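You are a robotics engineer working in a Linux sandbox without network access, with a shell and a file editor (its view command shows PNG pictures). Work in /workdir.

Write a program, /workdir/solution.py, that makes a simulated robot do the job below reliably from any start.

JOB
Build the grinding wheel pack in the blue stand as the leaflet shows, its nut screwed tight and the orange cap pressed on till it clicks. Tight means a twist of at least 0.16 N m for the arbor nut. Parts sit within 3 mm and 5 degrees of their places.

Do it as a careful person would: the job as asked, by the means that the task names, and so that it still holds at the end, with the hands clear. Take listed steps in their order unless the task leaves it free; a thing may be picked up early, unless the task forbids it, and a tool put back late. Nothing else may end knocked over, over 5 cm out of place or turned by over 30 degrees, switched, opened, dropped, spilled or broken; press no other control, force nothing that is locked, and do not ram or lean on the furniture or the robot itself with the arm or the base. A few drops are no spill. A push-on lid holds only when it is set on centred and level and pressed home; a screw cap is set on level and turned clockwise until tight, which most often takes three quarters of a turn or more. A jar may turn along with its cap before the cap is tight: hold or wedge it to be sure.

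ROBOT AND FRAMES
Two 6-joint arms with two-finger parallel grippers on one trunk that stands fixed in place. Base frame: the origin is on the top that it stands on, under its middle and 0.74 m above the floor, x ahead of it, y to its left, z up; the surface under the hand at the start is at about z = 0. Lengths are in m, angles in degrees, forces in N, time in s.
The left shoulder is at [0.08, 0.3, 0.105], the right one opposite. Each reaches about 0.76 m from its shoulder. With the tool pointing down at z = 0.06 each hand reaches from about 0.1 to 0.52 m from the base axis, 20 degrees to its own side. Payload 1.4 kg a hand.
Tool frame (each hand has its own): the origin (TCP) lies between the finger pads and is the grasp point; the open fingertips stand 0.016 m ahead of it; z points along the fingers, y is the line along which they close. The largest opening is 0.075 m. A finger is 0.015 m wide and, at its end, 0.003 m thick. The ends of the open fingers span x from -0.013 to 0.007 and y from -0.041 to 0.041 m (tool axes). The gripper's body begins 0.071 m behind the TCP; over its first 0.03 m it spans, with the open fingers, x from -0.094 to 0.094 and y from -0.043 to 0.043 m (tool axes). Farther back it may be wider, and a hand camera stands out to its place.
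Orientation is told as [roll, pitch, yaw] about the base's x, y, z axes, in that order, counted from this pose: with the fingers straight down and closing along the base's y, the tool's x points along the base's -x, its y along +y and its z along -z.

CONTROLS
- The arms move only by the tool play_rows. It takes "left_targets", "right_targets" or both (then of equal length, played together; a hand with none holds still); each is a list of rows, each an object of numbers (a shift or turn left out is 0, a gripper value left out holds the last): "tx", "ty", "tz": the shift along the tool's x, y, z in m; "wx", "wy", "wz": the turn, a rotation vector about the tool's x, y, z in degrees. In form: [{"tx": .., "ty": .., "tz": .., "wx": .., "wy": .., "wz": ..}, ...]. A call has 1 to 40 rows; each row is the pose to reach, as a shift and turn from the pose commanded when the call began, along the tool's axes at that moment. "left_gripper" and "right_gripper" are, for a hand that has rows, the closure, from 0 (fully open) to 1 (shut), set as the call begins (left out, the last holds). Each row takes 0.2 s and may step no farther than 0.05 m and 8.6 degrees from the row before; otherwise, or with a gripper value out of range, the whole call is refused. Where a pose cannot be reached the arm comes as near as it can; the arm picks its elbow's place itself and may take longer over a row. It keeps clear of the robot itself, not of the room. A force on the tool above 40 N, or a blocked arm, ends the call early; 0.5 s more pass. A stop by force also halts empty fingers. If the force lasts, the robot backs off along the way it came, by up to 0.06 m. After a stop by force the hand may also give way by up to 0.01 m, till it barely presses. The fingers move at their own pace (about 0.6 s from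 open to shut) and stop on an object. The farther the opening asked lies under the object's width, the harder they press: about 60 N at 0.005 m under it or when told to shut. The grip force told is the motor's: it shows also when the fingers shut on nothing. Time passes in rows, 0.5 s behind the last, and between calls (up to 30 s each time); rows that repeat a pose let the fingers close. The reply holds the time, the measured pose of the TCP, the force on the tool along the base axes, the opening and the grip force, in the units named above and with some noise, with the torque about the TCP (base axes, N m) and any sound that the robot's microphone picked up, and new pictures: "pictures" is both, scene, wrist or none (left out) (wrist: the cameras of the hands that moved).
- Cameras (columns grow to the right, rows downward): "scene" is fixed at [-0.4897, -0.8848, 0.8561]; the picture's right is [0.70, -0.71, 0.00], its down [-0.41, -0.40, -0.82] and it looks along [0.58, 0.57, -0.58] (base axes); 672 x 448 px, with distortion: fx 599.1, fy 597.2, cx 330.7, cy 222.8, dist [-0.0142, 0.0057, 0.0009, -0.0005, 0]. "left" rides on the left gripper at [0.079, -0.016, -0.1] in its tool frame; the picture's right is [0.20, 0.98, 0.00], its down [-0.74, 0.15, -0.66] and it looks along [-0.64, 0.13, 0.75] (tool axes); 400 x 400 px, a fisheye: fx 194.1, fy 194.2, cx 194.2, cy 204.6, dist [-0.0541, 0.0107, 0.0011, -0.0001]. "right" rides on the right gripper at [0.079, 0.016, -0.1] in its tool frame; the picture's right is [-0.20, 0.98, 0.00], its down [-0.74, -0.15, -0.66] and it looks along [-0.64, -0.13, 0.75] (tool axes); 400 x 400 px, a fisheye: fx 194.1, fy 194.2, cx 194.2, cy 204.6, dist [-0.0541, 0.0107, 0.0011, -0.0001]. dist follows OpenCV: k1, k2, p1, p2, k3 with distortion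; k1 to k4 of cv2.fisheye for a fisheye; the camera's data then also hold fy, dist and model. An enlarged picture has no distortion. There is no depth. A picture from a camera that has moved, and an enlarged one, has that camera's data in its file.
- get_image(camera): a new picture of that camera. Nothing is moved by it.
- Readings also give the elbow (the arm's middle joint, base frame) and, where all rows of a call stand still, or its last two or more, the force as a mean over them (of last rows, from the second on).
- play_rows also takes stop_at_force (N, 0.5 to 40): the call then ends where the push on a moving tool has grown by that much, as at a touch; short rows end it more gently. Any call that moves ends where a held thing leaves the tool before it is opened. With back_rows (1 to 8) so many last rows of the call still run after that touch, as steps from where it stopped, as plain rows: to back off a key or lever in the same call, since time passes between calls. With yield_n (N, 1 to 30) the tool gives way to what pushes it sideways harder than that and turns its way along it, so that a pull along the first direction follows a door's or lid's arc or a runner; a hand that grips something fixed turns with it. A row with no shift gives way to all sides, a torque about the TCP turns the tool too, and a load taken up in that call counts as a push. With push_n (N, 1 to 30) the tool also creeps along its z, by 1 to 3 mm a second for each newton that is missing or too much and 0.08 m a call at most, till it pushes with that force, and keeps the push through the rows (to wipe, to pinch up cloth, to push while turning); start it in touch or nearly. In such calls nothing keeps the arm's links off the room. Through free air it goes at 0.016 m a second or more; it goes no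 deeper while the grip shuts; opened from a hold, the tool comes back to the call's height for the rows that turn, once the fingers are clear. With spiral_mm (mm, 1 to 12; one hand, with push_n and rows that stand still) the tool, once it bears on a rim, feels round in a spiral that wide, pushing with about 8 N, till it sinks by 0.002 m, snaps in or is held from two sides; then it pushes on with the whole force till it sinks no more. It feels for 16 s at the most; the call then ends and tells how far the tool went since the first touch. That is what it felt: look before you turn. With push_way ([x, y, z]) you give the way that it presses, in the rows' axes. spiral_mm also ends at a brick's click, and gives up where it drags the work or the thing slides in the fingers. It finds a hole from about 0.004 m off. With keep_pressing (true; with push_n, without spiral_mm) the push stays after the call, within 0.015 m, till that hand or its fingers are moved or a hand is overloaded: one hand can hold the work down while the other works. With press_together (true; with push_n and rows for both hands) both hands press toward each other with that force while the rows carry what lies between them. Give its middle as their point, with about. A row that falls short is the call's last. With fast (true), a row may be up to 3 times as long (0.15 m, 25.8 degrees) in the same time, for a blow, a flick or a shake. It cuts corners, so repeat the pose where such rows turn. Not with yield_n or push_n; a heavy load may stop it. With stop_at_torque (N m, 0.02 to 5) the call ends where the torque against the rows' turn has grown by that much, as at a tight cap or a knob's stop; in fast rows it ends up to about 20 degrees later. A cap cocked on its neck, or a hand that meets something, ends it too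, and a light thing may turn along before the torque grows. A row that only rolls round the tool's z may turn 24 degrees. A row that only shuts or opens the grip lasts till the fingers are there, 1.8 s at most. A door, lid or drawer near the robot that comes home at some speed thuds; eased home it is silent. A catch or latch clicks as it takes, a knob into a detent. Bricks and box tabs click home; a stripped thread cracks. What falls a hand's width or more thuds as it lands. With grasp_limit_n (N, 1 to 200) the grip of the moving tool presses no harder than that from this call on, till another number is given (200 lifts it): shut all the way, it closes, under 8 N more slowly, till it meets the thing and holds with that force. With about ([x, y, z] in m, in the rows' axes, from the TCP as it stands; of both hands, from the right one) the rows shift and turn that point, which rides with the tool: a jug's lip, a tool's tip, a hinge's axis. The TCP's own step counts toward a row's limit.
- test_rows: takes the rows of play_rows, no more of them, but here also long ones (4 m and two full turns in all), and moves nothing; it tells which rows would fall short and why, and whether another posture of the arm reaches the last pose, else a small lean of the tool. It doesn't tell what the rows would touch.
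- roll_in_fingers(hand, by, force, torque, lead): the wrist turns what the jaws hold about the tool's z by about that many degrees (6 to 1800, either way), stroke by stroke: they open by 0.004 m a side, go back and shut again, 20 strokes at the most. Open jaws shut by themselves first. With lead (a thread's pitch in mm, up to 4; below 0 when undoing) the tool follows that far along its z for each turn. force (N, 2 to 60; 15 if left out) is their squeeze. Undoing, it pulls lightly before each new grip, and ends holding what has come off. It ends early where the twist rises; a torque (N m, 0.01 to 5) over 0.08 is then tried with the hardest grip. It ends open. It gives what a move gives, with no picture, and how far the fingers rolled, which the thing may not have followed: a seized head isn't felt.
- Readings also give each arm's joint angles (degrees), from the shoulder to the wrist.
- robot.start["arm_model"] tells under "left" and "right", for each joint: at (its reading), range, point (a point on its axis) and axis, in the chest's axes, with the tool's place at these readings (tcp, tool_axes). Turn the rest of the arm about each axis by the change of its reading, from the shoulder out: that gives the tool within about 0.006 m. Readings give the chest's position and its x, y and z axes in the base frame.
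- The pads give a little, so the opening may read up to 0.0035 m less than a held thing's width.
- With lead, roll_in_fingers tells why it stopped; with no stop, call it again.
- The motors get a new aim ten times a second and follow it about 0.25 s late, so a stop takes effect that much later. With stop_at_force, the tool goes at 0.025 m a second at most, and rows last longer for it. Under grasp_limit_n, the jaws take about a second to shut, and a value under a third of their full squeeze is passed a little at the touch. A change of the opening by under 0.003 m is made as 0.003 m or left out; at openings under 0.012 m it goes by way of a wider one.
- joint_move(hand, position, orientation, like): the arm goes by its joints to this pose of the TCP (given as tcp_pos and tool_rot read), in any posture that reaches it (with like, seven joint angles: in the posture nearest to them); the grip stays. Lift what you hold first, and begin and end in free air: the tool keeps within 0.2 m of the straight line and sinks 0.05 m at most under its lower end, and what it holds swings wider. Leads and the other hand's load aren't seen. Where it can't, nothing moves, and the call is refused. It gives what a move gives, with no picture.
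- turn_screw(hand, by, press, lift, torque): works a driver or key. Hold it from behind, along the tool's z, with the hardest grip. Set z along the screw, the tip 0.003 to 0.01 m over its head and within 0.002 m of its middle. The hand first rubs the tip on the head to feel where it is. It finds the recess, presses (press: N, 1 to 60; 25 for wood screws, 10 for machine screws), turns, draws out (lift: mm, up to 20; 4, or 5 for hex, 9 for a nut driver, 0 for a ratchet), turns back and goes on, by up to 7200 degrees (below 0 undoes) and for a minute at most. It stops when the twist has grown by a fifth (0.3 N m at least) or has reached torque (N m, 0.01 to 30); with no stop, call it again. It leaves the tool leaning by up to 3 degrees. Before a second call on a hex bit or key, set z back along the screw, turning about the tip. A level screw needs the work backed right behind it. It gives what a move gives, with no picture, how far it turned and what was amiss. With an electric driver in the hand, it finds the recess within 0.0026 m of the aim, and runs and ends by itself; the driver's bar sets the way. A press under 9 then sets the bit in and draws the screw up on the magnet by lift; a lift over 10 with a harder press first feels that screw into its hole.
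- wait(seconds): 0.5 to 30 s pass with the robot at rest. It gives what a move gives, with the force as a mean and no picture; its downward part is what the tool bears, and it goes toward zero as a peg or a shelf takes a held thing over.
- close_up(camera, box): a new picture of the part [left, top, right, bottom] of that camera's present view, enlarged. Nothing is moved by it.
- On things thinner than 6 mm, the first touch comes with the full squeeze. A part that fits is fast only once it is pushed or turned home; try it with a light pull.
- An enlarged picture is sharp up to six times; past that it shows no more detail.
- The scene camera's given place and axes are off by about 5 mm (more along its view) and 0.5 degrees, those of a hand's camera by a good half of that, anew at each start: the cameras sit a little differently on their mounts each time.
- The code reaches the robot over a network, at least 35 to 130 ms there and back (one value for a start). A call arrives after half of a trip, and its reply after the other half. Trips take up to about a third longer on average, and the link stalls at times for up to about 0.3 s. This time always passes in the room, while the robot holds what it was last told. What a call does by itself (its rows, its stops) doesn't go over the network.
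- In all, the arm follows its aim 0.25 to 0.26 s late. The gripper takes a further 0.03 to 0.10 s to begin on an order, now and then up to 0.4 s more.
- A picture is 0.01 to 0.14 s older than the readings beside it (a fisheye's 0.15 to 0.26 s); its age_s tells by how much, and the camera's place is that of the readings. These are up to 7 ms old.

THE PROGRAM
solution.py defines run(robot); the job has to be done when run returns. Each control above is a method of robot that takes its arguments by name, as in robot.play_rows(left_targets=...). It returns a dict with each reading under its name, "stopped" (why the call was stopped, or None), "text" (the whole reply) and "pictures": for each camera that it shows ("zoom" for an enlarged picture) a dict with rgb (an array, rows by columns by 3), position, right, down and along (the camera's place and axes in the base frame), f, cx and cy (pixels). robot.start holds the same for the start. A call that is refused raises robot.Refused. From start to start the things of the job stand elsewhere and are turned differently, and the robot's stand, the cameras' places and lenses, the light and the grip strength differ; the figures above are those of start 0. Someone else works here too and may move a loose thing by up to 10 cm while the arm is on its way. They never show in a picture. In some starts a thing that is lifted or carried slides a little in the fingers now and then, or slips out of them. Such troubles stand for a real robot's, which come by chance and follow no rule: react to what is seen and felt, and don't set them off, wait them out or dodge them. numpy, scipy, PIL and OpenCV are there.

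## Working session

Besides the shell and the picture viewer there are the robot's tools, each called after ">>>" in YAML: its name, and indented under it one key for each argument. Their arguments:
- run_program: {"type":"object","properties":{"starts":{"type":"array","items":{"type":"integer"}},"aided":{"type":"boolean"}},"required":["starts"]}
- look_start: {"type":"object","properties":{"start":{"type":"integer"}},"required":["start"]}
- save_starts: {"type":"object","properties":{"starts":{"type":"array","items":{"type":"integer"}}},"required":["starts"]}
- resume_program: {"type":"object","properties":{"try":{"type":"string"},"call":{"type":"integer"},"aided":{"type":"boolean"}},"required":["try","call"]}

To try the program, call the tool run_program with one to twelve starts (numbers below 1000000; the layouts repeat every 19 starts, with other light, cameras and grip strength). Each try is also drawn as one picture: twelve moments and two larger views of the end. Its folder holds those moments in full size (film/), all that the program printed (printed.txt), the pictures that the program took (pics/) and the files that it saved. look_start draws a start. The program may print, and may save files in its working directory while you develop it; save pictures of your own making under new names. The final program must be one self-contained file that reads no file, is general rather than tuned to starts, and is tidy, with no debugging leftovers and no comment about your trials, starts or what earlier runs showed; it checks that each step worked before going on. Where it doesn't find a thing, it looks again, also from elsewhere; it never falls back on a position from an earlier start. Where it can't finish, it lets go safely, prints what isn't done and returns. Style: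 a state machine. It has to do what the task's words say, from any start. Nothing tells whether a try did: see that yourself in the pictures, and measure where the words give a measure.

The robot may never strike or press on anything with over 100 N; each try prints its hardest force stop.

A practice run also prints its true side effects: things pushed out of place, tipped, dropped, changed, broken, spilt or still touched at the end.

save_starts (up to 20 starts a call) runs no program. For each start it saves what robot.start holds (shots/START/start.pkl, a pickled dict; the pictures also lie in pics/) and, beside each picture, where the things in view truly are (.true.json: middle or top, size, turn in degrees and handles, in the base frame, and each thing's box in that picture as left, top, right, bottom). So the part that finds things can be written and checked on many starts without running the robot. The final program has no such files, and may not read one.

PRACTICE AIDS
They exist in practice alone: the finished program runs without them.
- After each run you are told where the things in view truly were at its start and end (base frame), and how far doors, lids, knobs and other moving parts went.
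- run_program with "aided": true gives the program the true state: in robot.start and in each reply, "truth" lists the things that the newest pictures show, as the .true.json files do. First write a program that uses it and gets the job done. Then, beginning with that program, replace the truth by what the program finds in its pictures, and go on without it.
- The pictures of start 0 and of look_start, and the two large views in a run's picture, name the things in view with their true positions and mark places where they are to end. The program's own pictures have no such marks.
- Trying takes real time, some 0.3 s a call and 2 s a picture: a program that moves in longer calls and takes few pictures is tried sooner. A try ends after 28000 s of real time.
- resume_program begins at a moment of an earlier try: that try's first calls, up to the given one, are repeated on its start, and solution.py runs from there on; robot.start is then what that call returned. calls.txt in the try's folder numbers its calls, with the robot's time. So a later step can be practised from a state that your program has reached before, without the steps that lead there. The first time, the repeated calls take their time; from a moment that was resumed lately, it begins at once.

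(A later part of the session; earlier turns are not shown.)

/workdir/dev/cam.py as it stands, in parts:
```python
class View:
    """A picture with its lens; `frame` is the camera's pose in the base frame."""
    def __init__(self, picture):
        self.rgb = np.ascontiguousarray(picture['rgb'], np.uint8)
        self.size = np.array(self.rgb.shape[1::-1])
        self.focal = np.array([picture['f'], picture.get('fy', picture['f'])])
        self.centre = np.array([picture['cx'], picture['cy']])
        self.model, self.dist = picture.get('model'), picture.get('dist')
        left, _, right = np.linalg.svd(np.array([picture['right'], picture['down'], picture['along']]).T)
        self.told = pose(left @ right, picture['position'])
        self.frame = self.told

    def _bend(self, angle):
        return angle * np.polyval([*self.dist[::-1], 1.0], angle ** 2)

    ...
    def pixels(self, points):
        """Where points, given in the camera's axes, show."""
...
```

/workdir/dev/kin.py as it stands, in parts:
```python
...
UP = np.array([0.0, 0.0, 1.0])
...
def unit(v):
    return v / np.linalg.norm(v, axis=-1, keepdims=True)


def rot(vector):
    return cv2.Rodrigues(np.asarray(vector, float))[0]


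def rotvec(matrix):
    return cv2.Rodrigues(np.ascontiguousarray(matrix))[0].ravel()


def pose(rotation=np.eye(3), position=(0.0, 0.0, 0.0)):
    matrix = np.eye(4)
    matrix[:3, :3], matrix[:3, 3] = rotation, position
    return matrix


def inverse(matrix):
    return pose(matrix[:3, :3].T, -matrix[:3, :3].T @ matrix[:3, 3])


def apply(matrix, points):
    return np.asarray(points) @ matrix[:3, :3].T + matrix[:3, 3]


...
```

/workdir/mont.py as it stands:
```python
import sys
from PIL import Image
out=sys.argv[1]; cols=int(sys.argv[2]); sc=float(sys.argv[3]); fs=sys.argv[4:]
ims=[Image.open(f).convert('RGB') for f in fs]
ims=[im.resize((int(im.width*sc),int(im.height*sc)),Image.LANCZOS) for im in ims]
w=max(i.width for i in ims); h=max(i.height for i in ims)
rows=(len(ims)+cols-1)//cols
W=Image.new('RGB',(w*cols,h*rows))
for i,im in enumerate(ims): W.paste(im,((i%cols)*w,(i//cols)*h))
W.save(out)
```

>>> run_program:
  starts: [1,12,15]
  aided: true

```text
start 1: the program ran to its end; ended at 176 s after 150 calls; force stops 0; side effects: none; picture: runs/005_start1/film.png
truly, at the start (base frame, m): arbor stand middle [0.31, 0.021, 0.023], turned -92.0 degrees; grinding arbor middle [0.363, -0.295, 0.087], turned -90.0 degrees; red spacer middle [0.262, -0.328, 0.013], turned 22.0 degrees; gold flat wheel middle [0.339, 0.155, 0.013], turned -30.0 degrees; blue spacer middle [0.098, -0.132, 0.008], turned 111.0 degrees; green bevel wheel middle [0.372, 0.346, 0.014], turned -91.0 degrees; red spacer middle [0.459, -0.251, 0.005], turned -8.0 degrees; purple cup wheel middle [0.182, 0.302, 0.009], turned 165.0 degrees; yellow spacer middle [0.2, -0.123, 0.011], turned -24.0 degrees; brass washer middle [0.432, 0.134, 0.008], turned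 0.0 degrees; arbor nut middle [0.512, 0.312, 0.006], turned -141.0 degrees; thread cap middle [0.164, -0.011, 0.008], turned 136.0 degrees; wheel board middle [0.328, 0.262, 0.007], turned -91.0 degrees; spacer board middle [0.32, -0.21, 0.015], turned -90.0 degrees; duster middle [0.286, 0.542, 0.023], its own corners [[0.331, 0.58, 0.001], [0.387, 0.484, 0.002], [0.283, 0.556, 0.058], [0.262, 0.645, 0.001]], 23% lying open; leaflet middle [0.566, 0.049, 0.133], turned -91.0 degrees
truly, at the end (base frame, m): arbor stand middle [0.31, 0.021, 0.023], turned -92.0 degrees; grinding arbor middle [0.363, -0.295, 0.087], turned -90.0 degrees; red spacer middle [0.262, -0.328, 0.013], turned 22.0 degrees; gold flat wheel middle [0.339, 0.155, 0.013], turned -30.0 degrees; green bevel wheel middle [0.372, 0.346, 0.014], turned -91.0 degrees; red spacer middle [0.459, -0.251, 0.005], turned -8.0 degrees; purple cup wheel middle [0.182, 0.302, 0.009], turned 165.0 degrees; yellow spacer middle [0.2, -0.123, 0.011], turned -24.0 degrees; brass washer middle [0.432, 0.134, 0.008], turned 0.0 degrees; arbor nut middle [0.512, 0.312, 0.006], turned -141.0 degrees; thread cap middle [0.164, -0.011, 0.008], turned 136.0 degrees; wheel board middle [0.328, 0.262, 0.007], turned -91.0 degrees; spacer board middle [0.32, -0.21, 0.015], turned -90.0 degrees; duster middle [0.286, 0.542, 0.023], its own corners [[0.331, 0.58, 0.001], [0.387, 0.484, 0.002], [0.283, 0.556, 0.058], [0.262, 0.645, 0.001]], 23% lying open; leaflet middle [0.566, 0.049, 0.133], turned -91.0 degrees

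start 12: the program ran to its end; ended at 182 s after 150 calls; force stops 0; side effects: none; picture: runs/005_start12/film.png
truly, at the start (base frame, m): arbor stand middle [0.295, 0.012, 0.023], turned -88.0 degrees; grinding arbor middle [0.363, -0.295, 0.087], turned -90.0 degrees; red spacer middle [0.479, -0.233, 0.005], turned -108.0 degrees; gold flat wheel middle [0.114, 0.152, 0.005], turned 170.0 degrees; blue spacer middle [0.244, -0.353, 0.012], turned 24.0 degrees; green bevel wheel middle [0.368, 0.338, 0.014], turned -90.0 degrees; red spacer middle [0.411, -0.405, 0.005], turned 126.0 degrees; purple cup wheel middle [0.38, 0.183, 0.017], turned 2.0 degrees; yellow spacer middle [0.223, -0.168, 0.016], turned 96.0 degrees; brass washer middle [0.495, 0.406, 0.004], turned 43.0 degrees; arbor nut middle [0.292, 0.193, 0.014], turned -32.0 degrees; thread cap middle [0.422, -0.145, 0.008], turned -118.0 degrees; wheel board middle [0.326, 0.253, 0.007], turned -90.0 degrees; spacer board middle [0.32, -0.21, 0.015], turned -90.0 degrees; duster middle [0.286, 0.542, 0.023], its own corners [[0.331, 0.58, 0.001], [0.387, 0.484, 0.002], [0.283, 0.556, 0.058], [0.262, 0.645, 0.001]], 23% lying open; leaflet middle [0.583, 0.022, 0.133], turned -95.0 degrees
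truly, at the end (base frame, m): arbor stand middle [0.295, 0.012, 0.023], turned -88.0 degrees; grinding arbor middle [0.363, -0.295, 0.087], turned -90.0 degrees; red spacer middle [0.479, -0.233, 0.005], turned -108.0 degrees; gold flat wheel middle [0.114, 0.152, 0.005], turned 170.0 degrees; blue spacer middle [0.244, -0.353, 0.012], turned 24.0 degrees; green bevel wheel middle [0.368, 0.338, 0.014], turned -90.0 degrees; red spacer middle [0.411, -0.405, 0.005], turned 126.0 degrees; purple cup wheel middle [0.38, 0.183, 0.017], turned 2.0 degrees; yellow spacer middle [0.223, -0.168, 0.016], turned 96.0 degrees; brass washer middle [0.495, 0.406, 0.004], turned 43.0 degrees; arbor nut middle [0.292, 0.193, 0.014], turned -32.0 degrees; thread cap middle [0.422, -0.145, 0.008], turned -118.0 degrees; wheel board middle [0.326, 0.253, 0.007], turned -90.0 degrees; spacer board middle [0.32, -0.21, 0.015], turned -90.0 degrees; duster middle [0.286, 0.542, 0.023], its own corners [[0.331, 0.58, 0.001], [0.387, 0.484, 0.002], [0.283, 0.556, 0.058], [0.262, 0.645, 0.001]], 23% lying open; leaflet middle [0.583, 0.022, 0.133], turned -95.0 degrees

start 15: the program ran to its end; ended at 181 s after 150 calls; force stops 0; side effects: none; picture: runs/005_start15/film.png
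truly, at the start (base frame, m): arbor stand middle [0.297, 0.033, 0.023], turned -88.0 degrees; grinding arbor middle [0.363, -0.295, 0.087], turned -90.0 degrees; red spacer middle [0.458, -0.275, 0.005], turned -28.0 degrees; gold flat wheel middle [0.289, 0.206, 0.013], turned -168.0 degrees; blue spacer middle [0.282, -0.185, 0.016], turned -101.0 degrees; green bevel wheel middle [0.354, 0.338, 0.014], turned -92.0 degrees; red spacer middle [0.227, -0.415, 0.005], turned -70.0 degrees; purple cup wheel middle [0.232, 0.361, 0.017], turned -21.0 degrees; yellow spacer middle [0.254, -0.088, 0.019], turned 14.0 degrees; brass washer middle [0.357, 0.454, 0.004], turned 174.0 degrees; arbor nut middle [0.527, 0.308, 0.006], turned 37.0 degrees; thread cap middle [0.087, -0.138, 0.008], turned -150.0 degrees; wheel board middle [0.309, 0.254, 0.007], turned -92.0 degrees; spacer board middle [0.32, -0.21, 0.015], turned -90.0 degrees; duster middle [0.286, 0.542, 0.023], its own corners [[0.331, 0.58, 0.001], [0.387, 0.484, 0.002], [0.283, 0.556, 0.058], [0.262, 0.645, 0.001]], 23% lying open; leaflet middle [0.574, 0.04, 0.133], turned -90.0 degrees
truly, at the end (base frame, m): arbor stand middle [0.297, 0.033, 0.023], turned -88.0 degrees; grinding arbor middle [0.363, -0.295, 0.087], turned -90.0 degrees; red spacer middle [0.458, -0.275, 0.005], turned -28.0 degrees; gold flat wheel middle [0.289, 0.206, 0.013], turned -168.0 degrees; blue spacer middle [0.282, -0.185, 0.016], turned -101.0 degrees; green bevel wheel middle [0.354, 0.338, 0.014], turned -92.0 degrees; red spacer middle [0.227, -0.415, 0.005], turned -70.0 degrees; purple cup wheel middle [0.232, 0.361, 0.017], turned -21.0 degrees; yellow spacer middle [0.254, -0.088, 0.019], turned 14.0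 degrees; brass washer middle [0.357, 0.454, 0.004], turned 174.0 degrees; arbor nut middle [0.527, 0.308, 0.006], turned 37.0 degrees; wheel board middle [0.309, 0.254, 0.007], turned -92.0 degrees; spacer board middle [0.32, -0.21, 0.015], turned -90.0 degrees; duster middle [0.286, 0.542, 0.023], its own corners [[0.331, 0.58, 0.001], [0.387, 0.484, 0.002], [0.283, 0.556, 0.058], [0.262, 0.645, 0.001]], 23% lying open; leaflet middle [0.574, 0.04, 0.133], turned -90.0 degrees
```

```bash
cd /workdir; ls -la runs/005_start1/; python3 mont.py /tmp/a.png 6 0.55 $(ls runs/005_start1/pics/*zoom.png | head -24)
```

```text
total 35512
drwxr-xr-x 4 agent agent     4096 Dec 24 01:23 .
drwxr-xr-x 9 agent agent     4096 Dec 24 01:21 ..
-rw-r--r-- 1 agent agent     3029 Jan  1  1970 calls.txt
drwxr-xr-x 2 agent agent     4096 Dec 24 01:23 film
-rw-r--r-- 1 agent agent  1584250 Jan  1  1970 film.png
-rw-r--r-- 1 agent agent 34745438 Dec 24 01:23 log.pkl
drwxr-xr-x 2 agent agent     4096 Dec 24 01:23 pics
-rw-r--r-- 1 agent agent        0 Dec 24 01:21 printed.txt
-rw-r--r-- 1 agent agent     9302 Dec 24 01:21 solution.py
```

View /tmp/a.png

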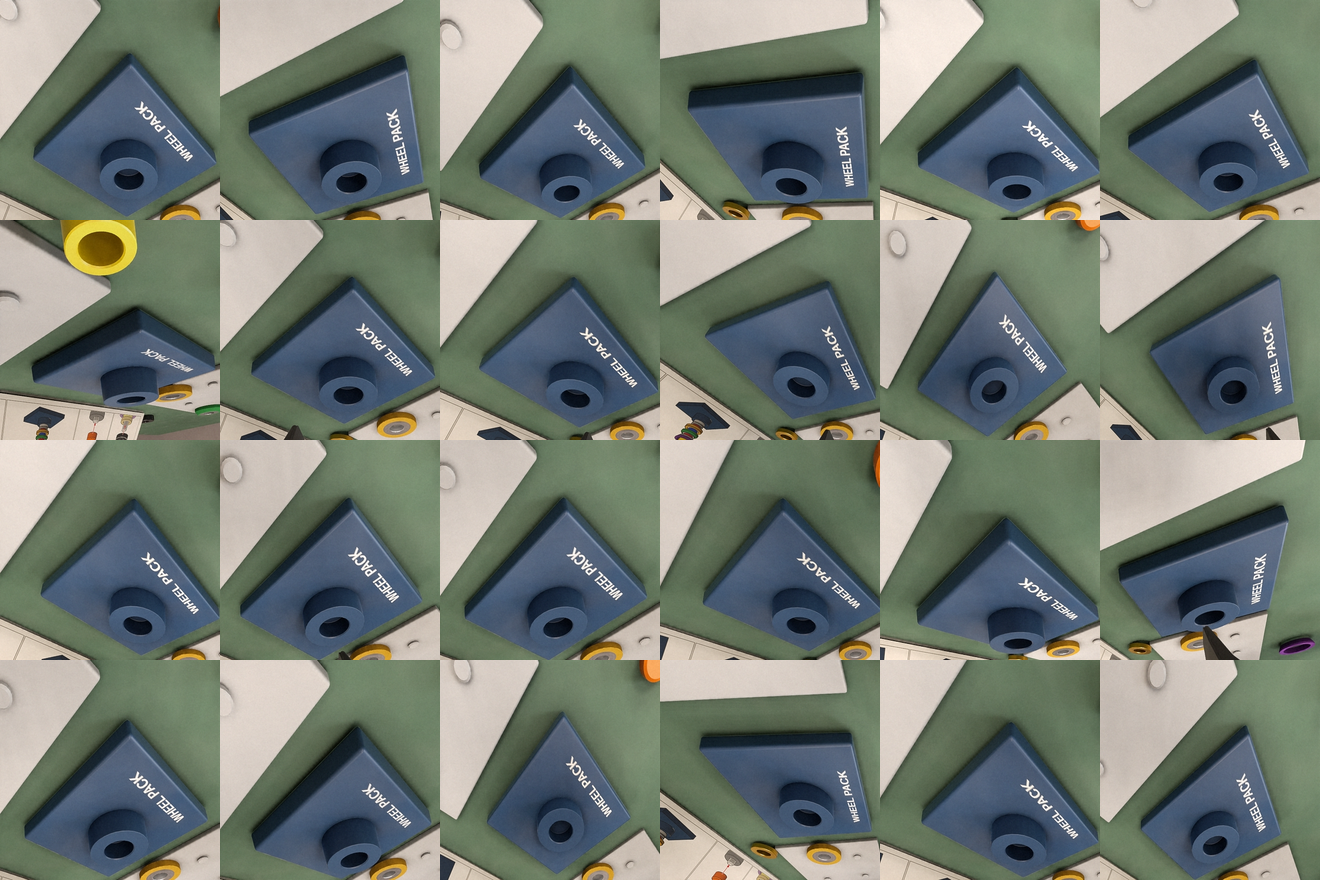

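```bash
cd /workdir; python3 - <<'EOF'
from PIL import Image
import glob, numpy as np
a=Image.open('runs/003_start7/pics/001_zoom.png').crop((80,120,480,370)).resize((1000,625),Image.BICUBIC)
b=Image.open(sorted(glob.glob('runs/005_start12/pics/*zoom.png'))[3]).resize((625,625),Image.BICUBIC)
W=Image.new('RGB',(1625,625)); W.paste(a,(0,0)); W.paste(b,(1000,0))
W=Image.fromarray((255*(np.asarray(W)/255)**0.65).astype('uint8'))
W.save('/tmp/a.png')
EOF
```

```text
(no output)
```

View /tmp/a.png

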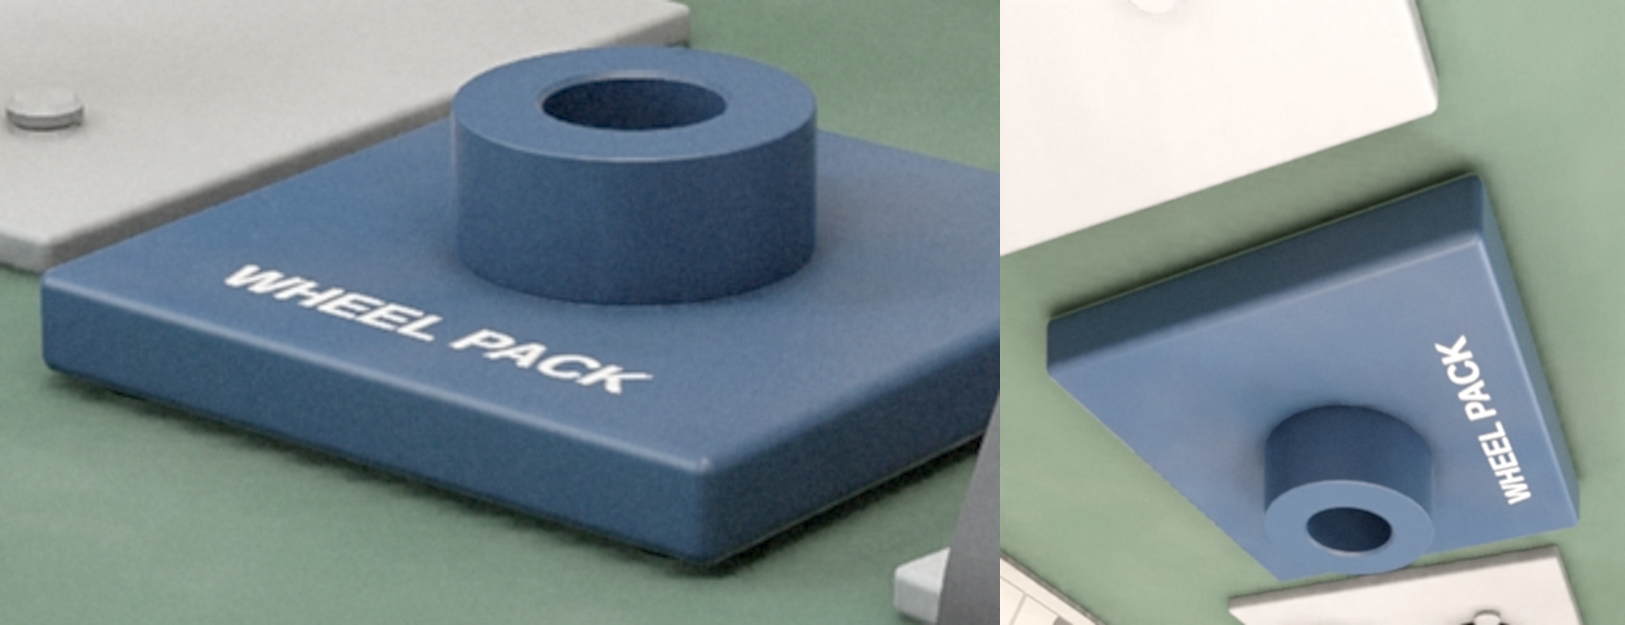

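```bash
cd /workdir/dev && cat > shapes.py <<'EOF'


class Turned:
    """A body of revolution about z, from its section: (radius, height) in mm, anticlockwise."""

    def __init__(self, section, lift=0.0):
        self.corner = np.array(section, float) / 1000 + [0.0, lift]
        self.step = np.roll(self.corner, -1, 0) - self.corner
        self.length = np.linalg.norm(self.step, axis=1)
        self.normal = self.step[:, ::-1] * [1, -1] / self.length[:, None]

    def hit(self, eye, rays):
        """For each ray from the eye: how far along it the body begins, and with which face."""
        nr, nz = self.normal.T
        rest = (self.normal * self.corner).sum(1) - nz * eye[2]
        rise = rays[:, 2:] * nz
        a = nr ** 2 * (rays[:, :2] ** 2).sum(1, keepdims=True) - rise ** 2 + 1e-18
        b = nr ** 2 * (rays[:, :2] @ eye[:2])[:, None] + rest * rise
        c = nr ** 2 * (eye[:2] @ eye[:2]) - rest ** 2
        root = np.sqrt(np.maximum(b * b - a * c, 0))
        far = np.stack([(-b - root) / a, (-b + root) / a])
        r = np.hypot(eye[0] + far * rays[:, :1], eye[1] + far * rays[:, 1:2]) - self.corner[:, 0]
        z = eye[2] + far * rays[:, 2:] - self.corner[:, 1]
        along = (r * self.step[:, 0] + z * self.step[:, 1]) / self.length ** 2
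        real = (np.abs(r * nr + z * nz) < 1e-6) & (along >= 0) & (along <= 1) & (far > 0)
        far = np.where(real, far, np.inf).min(0)
        return far.min(1), far.argmin(1)

    def edges(self, eye, spacing):
        """Points on the rims and flanks that may show, their tangents, and which are outline."""
        points, tangents, outline = [], [], []
        bearing, distance = np.arctan2(eye[1], eye[0]), np.hypot(*eye[:2]) + 1e-9
        for k, (radius, height) in enumerate(self.corner):
            if radius > 0:
                angle = np.linspace(0, 2 * np.pi, max(12, int(2 * np.pi * radius / spacing)), endpoint=False)
                out = np.stack([np.cos(angle), np.sin(angle), 0 * angle], 1)
                sight = np.stack([out @ eye - radius, 0 * angle + eye[2] - height], 1)
                before, after = sight @ self.normal[k - 1] > 0, sight @ self.normal[k] > 0
                convex = self.normal[k - 1] @ self.step[k] < 0
                shows = (before | after) if convex else (before & after)
                points.append((out * radius + UP * height)[shows])
                tangents.append(np.cross(UP, out[shows]) * np.where(after[shows], 1, -1)[:, None])
                outline.append((before != after)[shows])
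            nr, nz = self.normal[k]
            cosine = (nr * radius + nz * (height - eye[2])) / (nr * distance) if abs(nr) > 0.1 else 2
            if abs(cosine) < 1 and radius + self.step[k, 0] > 0 and self.length[k] > spacing:
                count = int(self.length[k] / spacing)
                section = self.corner[k] + self.step[k] * (np.arange(count)[:, None] + 0.5) / count
                for sign in (1, -1):
                    angle = bearing + sign * np.arccos(cosine)
                    plane = np.array([[np.cos(angle), np.sin(angle), 0], UP])
                    points.append(section @ plane)
                    tangents.append(np.tile(sign * np.sign(nr) * self.step[k] @ plane / self.length[k], (count, 1)))
                    outline.append(np.ones(count, bool))
        return np.concatenate(points), np.concatenate(tangents), np.concatenate(outline)


class Slab:
    """A box with rounded edges, from its low and high corner in mm."""

    def __init__(self, low, high, rounding=0.0):
        self.low, self.high, self.rounding = np.array(low) / 1000, np.array(high) / 1000, rounding / 1000

    def hit(self, eye, rays):
        inset = 0.6 * self.rounding
        ends = (np.stack([self.low + inset, self.high - inset]) - eye)[:, None] / (rays + 1e-12)
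        near, far = ends.min(0).max(1), ends.max(0).min(1)
        return np.where((near < far) & (near > 0), near, np.inf), np.zeros(len(rays), int)

    def edges(self, eye, spacing):
        points, tangents, outline = [], [], []
        middle, half = (self.low + self.high) / 2, (self.high - self.low) / 2 - self.rounding
        for axis, first, second in itertools.product(range(3), (1, -1), (1, -1)):
            along, one, other = np.roll(np.eye(3), -axis, 0) * [[1], [first], [second]]
            core = middle + (one + other) * half
            sight = eye - core
            faces = sight @ one > self.rounding, sight @ other > self.rounding
            if any(faces):
                out = unit(one + other) if all(faces) else unit(np.cross(sight, along))
                out *= np.sign(out @ (one + other))
                count = max(1, int(2 * half[axis] / spacing))
                spots = ((np.arange(count) + 0.5) / count * 2 - 1) * half[axis]
                points.append(core + out * self.rounding + spots[:, None] * along)
                tangents.append(np.tile(along * np.sign(np.cross(sight, out) @ along + 1e-12), (count, 1)))
                outline.append(np.full(count, not all(faces)))
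        return np.concatenate(points), np.concatenate(tangents), np.concatenate(outline)


def visible_edges(bodies, eye, spacing):
    parts = [body.edges(eye, spacing) for body in bodies]
    points, tangents, outline = (np.concatenate(column) for column in zip(*parts))
    owner = np.repeat(np.arange(len(bodies)), [len(part[0]) for part in parts])
    distance = np.linalg.norm(points - eye, axis=1)
    rays = (points - eye) / distance[:, None]
    free = np.all([body.hit(eye, rays)[0] > distance - 0.0015 for body in bodies], 0)
    return points[free], tangents[free], outline[free], owner[free]


def sample(image, at):
    at = np.asarray(at, np.float32)
    return cv2.remap(image, at[..., 0], at[..., 1], cv2.INTER_LINEAR, borderMode=cv2.BORDER_REPLICATE)


def nudge(placed, change):
    """The pose shifted and turned about its own origin, along the axes that it is given in."""
    return pose(rot(change[3:]) @ placed[:3, :3], placed[:3, 3] + change[:3])


def difference(placed, base):
    return np.concatenate([placed[:3, 3] - base[:3, 3], rotvec(placed[:3, :3] @ base[:3, :3].T)])


def contour(view, bodies, placed, pixel_spacing=4.0):
    """The model's edge points that show in the view, with their pixels and outward normals."""
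    spacing = pixel_spacing * np.linalg.norm(placed[:3, 3]) / view.focal[0]
    if view.model != 'fisheye':
        spacing *= max(0.4, unit(placed[:3, 3])[2]) ** 1.5
    points, tangents, outline, owner = visible_edges(bodies, inverse(placed)[:3, 3], spacing)
    at = view.pixels(apply(placed, points))
    way = view.pixels(apply(placed, points + 1e-4 * tangents)) - at
    normal = unit(way[:, ::-1] * [-1, 1] + 1e-12)
    inside = np.all((at > 3) & (at < view.size - 4), 1)
    return points[inside], at[inside], normal[inside], outline[inside], owner[inside]


def fit_edges(view, bodies, placed, prior, spread, widths=(6, 3, 1.5, 1.0), crease=0.5):
    """Pull the model's edges onto the picture's. Gives the pose, its information and the share that matched."""
    firmness = np.linalg.inv(spread)
    for width in widths:
        points, at, normal, outline, owner = contour(view, bodies, placed)
        if len(points) < 12:
            return placed, firmness, 0.0
        offsets = np.arange(-int(2.5 * width + 3), int(2.5 * width + 3) + 1)
        line = at[:, None] + offsets[:, None] * normal[:, None]
        colours = sum(sample(view.tone, line + side * normal[:, None, ::-1] * [1, -1]) for side in (-1.5, 0, 1.5)) / 3
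        slope = np.linalg.norm(colours[:, 2:] - colours[:, :-2], axis=2)
        left, mid, right = slope[:, :-2], slope[:, 1:-1], slope[:, 2:]
        where = offsets[2:-2] + np.clip((right - left) / (2 * np.maximum(2 * mid - left - right, 1e-6)), -0.5, 0.5)
        strength = ((mid > left) & (mid >= right)) * mid ** 2 / (mid ** 2 + view.grain ** 2)
        strength *= mid / (mid.max(1, keepdims=True) + 1e-9)
        for _ in range(4):
            now = view.pixels(apply(placed, points))
            moved = ((now - at) * normal).sum(1)
            slopes = np.stack([((view.pixels(apply(nudge(placed, step), points)) - now) * normal).sum(1) / 1e-5
                               for step in 1e-5 * np.eye(6)], 1)
            gap = where - moved[:, None]
            pull = strength * np.exp(-gap ** 2 / (2 * width ** 2))
            total = pull.sum(1)
            miss = (pull * gap).sum(1) / (total + 1e-9)
            trust = total / (total + 0.15)
            weight = trust * np.where(outline, 1.0, crease) / (2 * width) ** 2
            information = slopes.T @ (slopes * weight[:, None])
            placed = nudge(placed, np.linalg.solve(information + firmness,
                                                   slopes.T @ (weight * miss) - firmness @ difference(placed, prior)))
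    fit_edges.last = (points, at + normal * moved[:, None], normal, outline, owner, miss, trust)
    return placed, information, float(np.mean(trust[outline] > 0.55))
EOF
python3 - <<'EOF'
s=open('cam.py').read()
s=s.replace("""        self.frame = self.told
""","""        self.frame = self.told
        self.tone = cv2.GaussianBlur(np.log(self.rgb.astype(np.float32) + 60), (0, 0), 0.9)
        self.grain = 0.012 + 2.5 * float(np.median(np.linalg.norm(self.tone[2:] - self.tone[:-2], axis=2)))
""")
open('cam.py','w').write(s)
s=open('kin.py').read()
open('kin.py','w').write('import itertools\n'+s)
EOF
cat > util.py <<'EOF'
import sys, pickle, json, glob, os
_d=os.path.dirname(os.path.abspath(__file__))
for f in ('kin.py','cam.py','shapes.py'): exec(compile(open(_d+'/'+f).read(),f,'exec'))
np.set_printoptions(precision=2, suppress=True, linewidth=200)
from PIL import Image
def load(f):
    p=json.load(open(f.replace('.png','.json'))); p['rgb']=np.asarray(Image.open(f).convert('RGB')); return View(p)
def draw(view,bodies,placed,k=2,gamma=.7,img=None,normals=False):
    if img is None: img=cv2.resize((255*(view.rgb/255)**gamma).astype('uint8'),None,fx=k,fy=k,interpolation=cv2.INTER_CUBIC)
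    _,at,n,o,_=contour(view,bodies,placed)
    for a,nn,oo in zip(at,n,o):
        p=((a+.5)*k-.5)
        cv2.circle(img,tuple(int(v*16) for v in p),12,(255,0,255) if oo else (0,255,255),-1,cv2.LINE_AA,4)
        if normals and oo: cv2.line(img,tuple(int(v) for v in p),tuple(int(v) for v in p+8*nn),(255,255,0))
    return img
def sheet(ims,cols,out='/tmp/a.png'):
    h=max(i.shape[0] for i in ims); w=max(i.shape[1] for i in ims); rows=(len(ims)+cols-1)//cols
    W=np.zeros((h*rows,w*cols,3),'uint8')
    for i,im in enumerate(ims): W[i//cols*h:i//cols*h+im.shape[0],i%cols*w:i%cols*w+im.shape[1]]=im
    Image.fromarray(W).save(out)
EOF
cat > t1.py <<'EOF'
from util import *
def stand(p):
    top,bot,ro,R,r=p
    return [Slab([-70,-70,bot],[70,70,top],ro),Turned([(0,top-1),(R+.01,top-1),(R+.01,top),(R,top),(R,45),(r,45),(r,20),(0,20)])]
ims=[]
for f,c,yaw in (('../runs/003_start7/pics/001_zoom.png',[.28,.025,0],-82),('../runs/002_start3/pics/009_zoom.png',[.266,.132,0],-90)):
    v=load(f); B=stand([20,2,2.5,29,13])
    P=inverse(v.told)@pose(rot(UP*np.radians(yaw+90)),c)
    Q,I,s=fit_edges(v,B,P,P,np.diag([.01]*3+[.01]*3)**2,widths=(25,20,12,6,3,1.5,1))
    print(s,difference(Q,P)*1000)
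    ims.append(draw(v,B,Q,1.2,normals=True))
sheet(ims,2)
EOF
python3 t1.py
```

```text
0.7467811158798283 [ -2.47  -6.59 -18.15  10.35  -3.82  -6.22]
0.7269439421338155 [ -2.49 -14.73   0.88  -8.25   0.58  -8.45]
```

View /tmp/a.png

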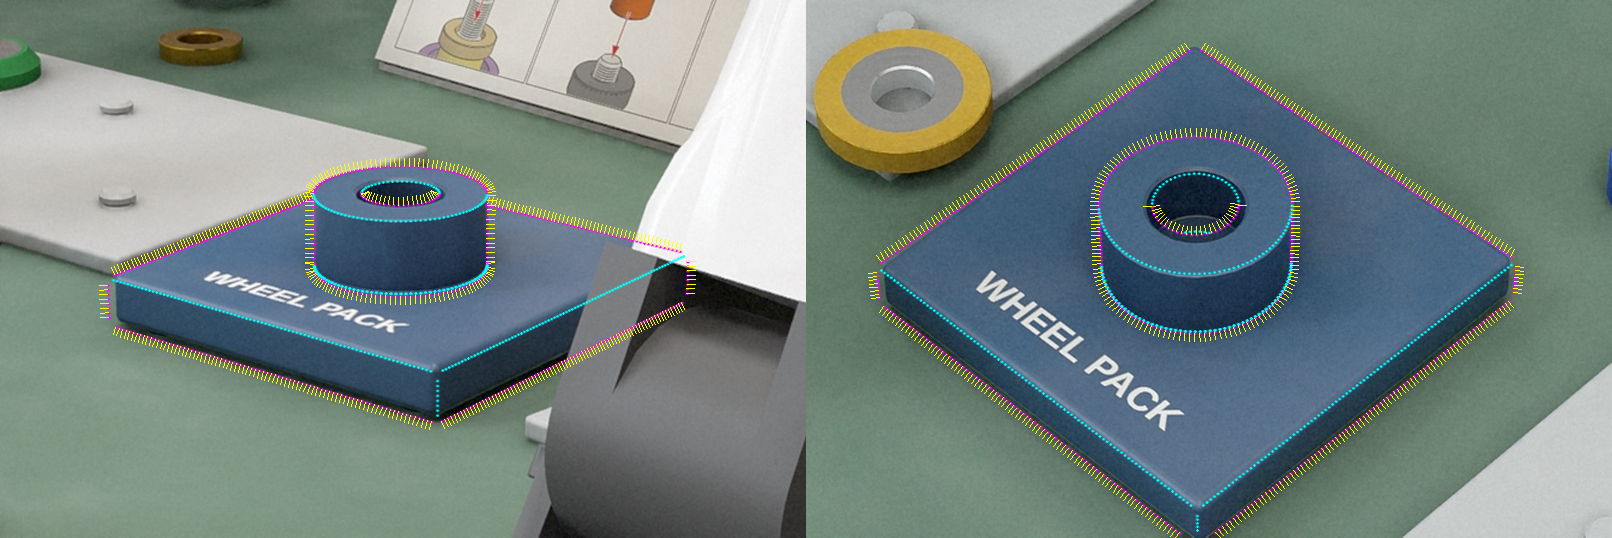

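```bash
cd /workdir/dev && python3 - <<'EOF'
s=open('shapes.py').read()
s=s.replace("""    def __init__(self, section, lift=0.0):
""","""    def __init__(self, section, tint=None, lift=0.0):
        self.tint = tint
""")
s=s.replace("""    def __init__(self, low, high, rounding=0.0):
""","""    def __init__(self, low, high, rounding=0.0, tint=None):
        self.tint = tint
""")
s=s.replace("""        slope = np.linalg.norm(colours[:, 2:] - colours[:, :-2], axis=2)
""","""        fall = colours[:, :-2] - colours[:, 2:]
        tint = np.array([unit(np.array(body.tint, float)) if body.tint else np.zeros(3) for body in bodies])[owner]
        tinted = (outline & tint.any(1))[:, None]
        slope = np.where(tinted, np.maximum((fall * tint[:, None]).sum(2), 0), np.linalg.norm(fall, axis=2))
""")
s=s.replace("""        strength *= mid / (mid.max(1, keepdims=True) + 1e-9)
""","""        contrast = mid / (colours[:, 2:-2].mean(2) + 20)
        strength *= contrast / (contrast.max(1, keepdims=True) + 1e-9)
""")
open('shapes.py','w').write(s)
s=open('cam.py').read()
s=s.replace("np.log(self.rgb.astype(np.float32) + 60)","self.rgb.astype(np.float32)").replace("0.012 + 2.5 *","1.0 + 1.5 *")
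open('cam.py','w').write(s)
EOF
cat > t2.py <<'EOF'
from util import *
import time
def stand(p):
    top,bot,ro,R,r,ch=p
    return [Slab([-70,-70,bot],[70,70,top],ro,(0,-1,1)),Turned([(0,top-5),(R,top-5),(R,44.5),(R-.5,45),(r+ch,45),(r,45-ch),(r,20),(0,20)])]
p=np.array([20,4,2.5,29,14,.7])
data=[]
for st in (1,12,15):
    log=pickle.load(open(f'../runs/005_start{st}/log.pkl','rb'))
    t=[t for t in log[0]['truth'] if t['name']=='arbor stand'][0]
    S=pose(rot(UP*np.radians(t['yaw']+90)),[*t['centre'][:2],0])
    for e in log[::6]:
        v=View(e['pic']); P=inverse(v.told)@S
        t0=time.time()
        Q,I,s=fit_edges(v,stand(p),P,P,np.diag([.01]*3+[.05]*3)**2,widths=(25,20,12,6,3,1.5,1))
        print(st,e['side'],'%.2f'%s,difference(Q,P)*[1e3,1e3,1e3,57.3,57.3,57.3],'%.2f'%(time.time()-t0),'%.1f'%v.grain)
        data.append((v,Q))
def score(p):
    tot=0
    for v,Q in data:
        fit_edges(v,stand(p),Q,Q,np.diag([.01]*3+[.05]*3)**2,widths=(2,1))
        *_,miss,trust=fit_edges.last
        tot+=np.mean(trust*np.exp(-miss**2/2/.7**2))
    return tot/len(data)
best=score(p)
for step in (1,.5,.25,.25,.1):
    for i in range(len(p)):
        for sg in (1,-1):
            while True:
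                q=p.copy(); q[i]+=sg*step
                if q[i]<=0: break
                s=score(q)
                if s>best: best,p=s,q
                else: break
    print(p,best)
sheet([draw(v,stand(p),fit_edges(v,stand(p),Q,Q,np.eye(6)*1e-3)[0],1.3) for v,Q in data[::6]],3)
EOF
python3 t2.py
```

```text
1 right 0.95 [14.5  11.76  7.74 -2.72 -0.61  2.79] 0.07 4.0
1 right 0.94 [13.26 15.09  8.21 -2.88 -1.39  2.88] 0.07 4.4
1 right 0.95 [17.01  9.3   7.42 -3.   -0.92  2.94] 0.07 4.0
1 right 0.90 [12.33 12.87  7.85 -2.52 -1.12  2.82] 0.07 4.0
1 right 0.96 [12.51 15.18  5.88 -2.75 -1.11  2.95] 0.07 4.5
1 right 0.95 [16.56 12.69  8.75 -2.7  -1.16  3.17] 0.07 4.1
1 left 0.83 [ -8.7  -12.58 -13.16   0.82   0.43  -3.57] 0.08 3.4
1 left 0.98 [ -8.91 -12.77 -14.19   1.08   0.73  -3.31] 0.07 3.8
1 left 0.93 [-10.87  -5.92 -12.46   1.02   0.87  -3.24] 0.08 3.6
1 left 0.83 [ -9.7  -13.59 -13.88   0.93   0.48  -3.72] 0.07 3.4
1 left 0.82 [ -7.89  -8.71 -12.47   1.3    0.36  -3.72] 0.07 3.3
1 left 0.85 [ -3.75  -7.95 -10.47   0.67   0.47  -3.65] 0.07 3.5
12 right 0.97 [ 3.63 12.67  8.39 -1.4   3.64 -3.82] 0.07 3.2
12 right 0.96 [ 0.66  6.84  4.29 -1.23  3.56 -3.43] 0.07 3.3
12 right 0.97 [ 1.49 16.17 11.94 -1.69  3.36 -3.83] 0.06 3.0
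12 right 0.90 [-0.14  7.39  3.85 -1.49  2.95 -3.49] 0.07 3.3
12 right 0.97 [ 5.12  8.83  3.94 -1.58  3.43 -3.55] 0.06 3.8
12 right 0.92 [ 0.1  13.68 11.08 -1.46  3.29 -3.6 ] 0.07 3.3
12 left 0.92 [-0.01  1.42  8.93 -0.48 -1.1   1.66] 0.07 3.2
12 left 0.96 [-0.29 11.25 14.05 -0.93 -0.77  1.26] 0.06 3.2
12 left 0.93 [ 0.62  6.66 14.27 -0.92 -0.73  1.  ] 0.07 3.1
12 left 0.96 [-3.07  6.41 11.67 -0.66 -1.26  1.18] 0.06 3.1
12 left 1.00 [-1.84  5.91 11.42 -0.82 -0.69  1.32] 0.06 3.6
12 left 0.98 [-2.49  7.93 14.37 -1.31 -0.83  1.04] 0.06 3.0
15 right 0.96 [ 9.24  2.1   3.23 -0.13  3.09 -1.25] 0.06 2.9
15 right 0.96 [ 7.88  3.4   1.97 -0.4   2.91 -1.39] 0.06 3.3
15 right 0.96 [ 6.09  3.87  6.58 -0.4   2.96 -1.33] 0.06 2.8
15 right 0.91 [ 7.11  0.82 -0.68 -0.24  3.05 -1.18] 0.06 3.0
15 right 0.96 [11.26  1.76  0.15 -0.27  3.42 -1.2 ] 0.06 3.4
15 right 0.93 [ 9.83  2.76  3.05 -0.46  3.32 -1.42] 0.06 3.0
15 left 0.89 [ -3.38 -20.8  -21.42   2.49   2.29  -4.26] 0.07 4.5
15 left 0.97 [ -3.08 -21.9  -21.68   2.91   2.35  -3.95] 0.06 4.8
15 left 0.89 [ -8.39 -15.19 -16.65   2.99   2.4   -4.  ] 0.07 4.4
15 left 0.80 [ -1.4  -21.35 -18.79   2.65   2.18  -4.27] 0.07 4.2
15 left 0.94 [ -2.72 -14.64 -14.01   1.95   2.14  -4.36] 0.06 4.1
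15 left 0.94 [ -7.64 -13.01 -15.66   2.48   2.22  -4.32] 0.08 4.5
[20.   4.   3.5 30.  15.   0.7] 0.643250558185999
[20.   3.5  3.5 30.  15.   0.7] 0.6497792234461124
[20.    3.75  3.25 29.75 14.75  0.45] 0.6542476570294222
[20.    3.75  3.5  29.75 14.75  0.7 ] 0.6562644177987477
[20.1   3.75  3.8  29.75 14.85  0.6 ] 0.6596944579289317
```

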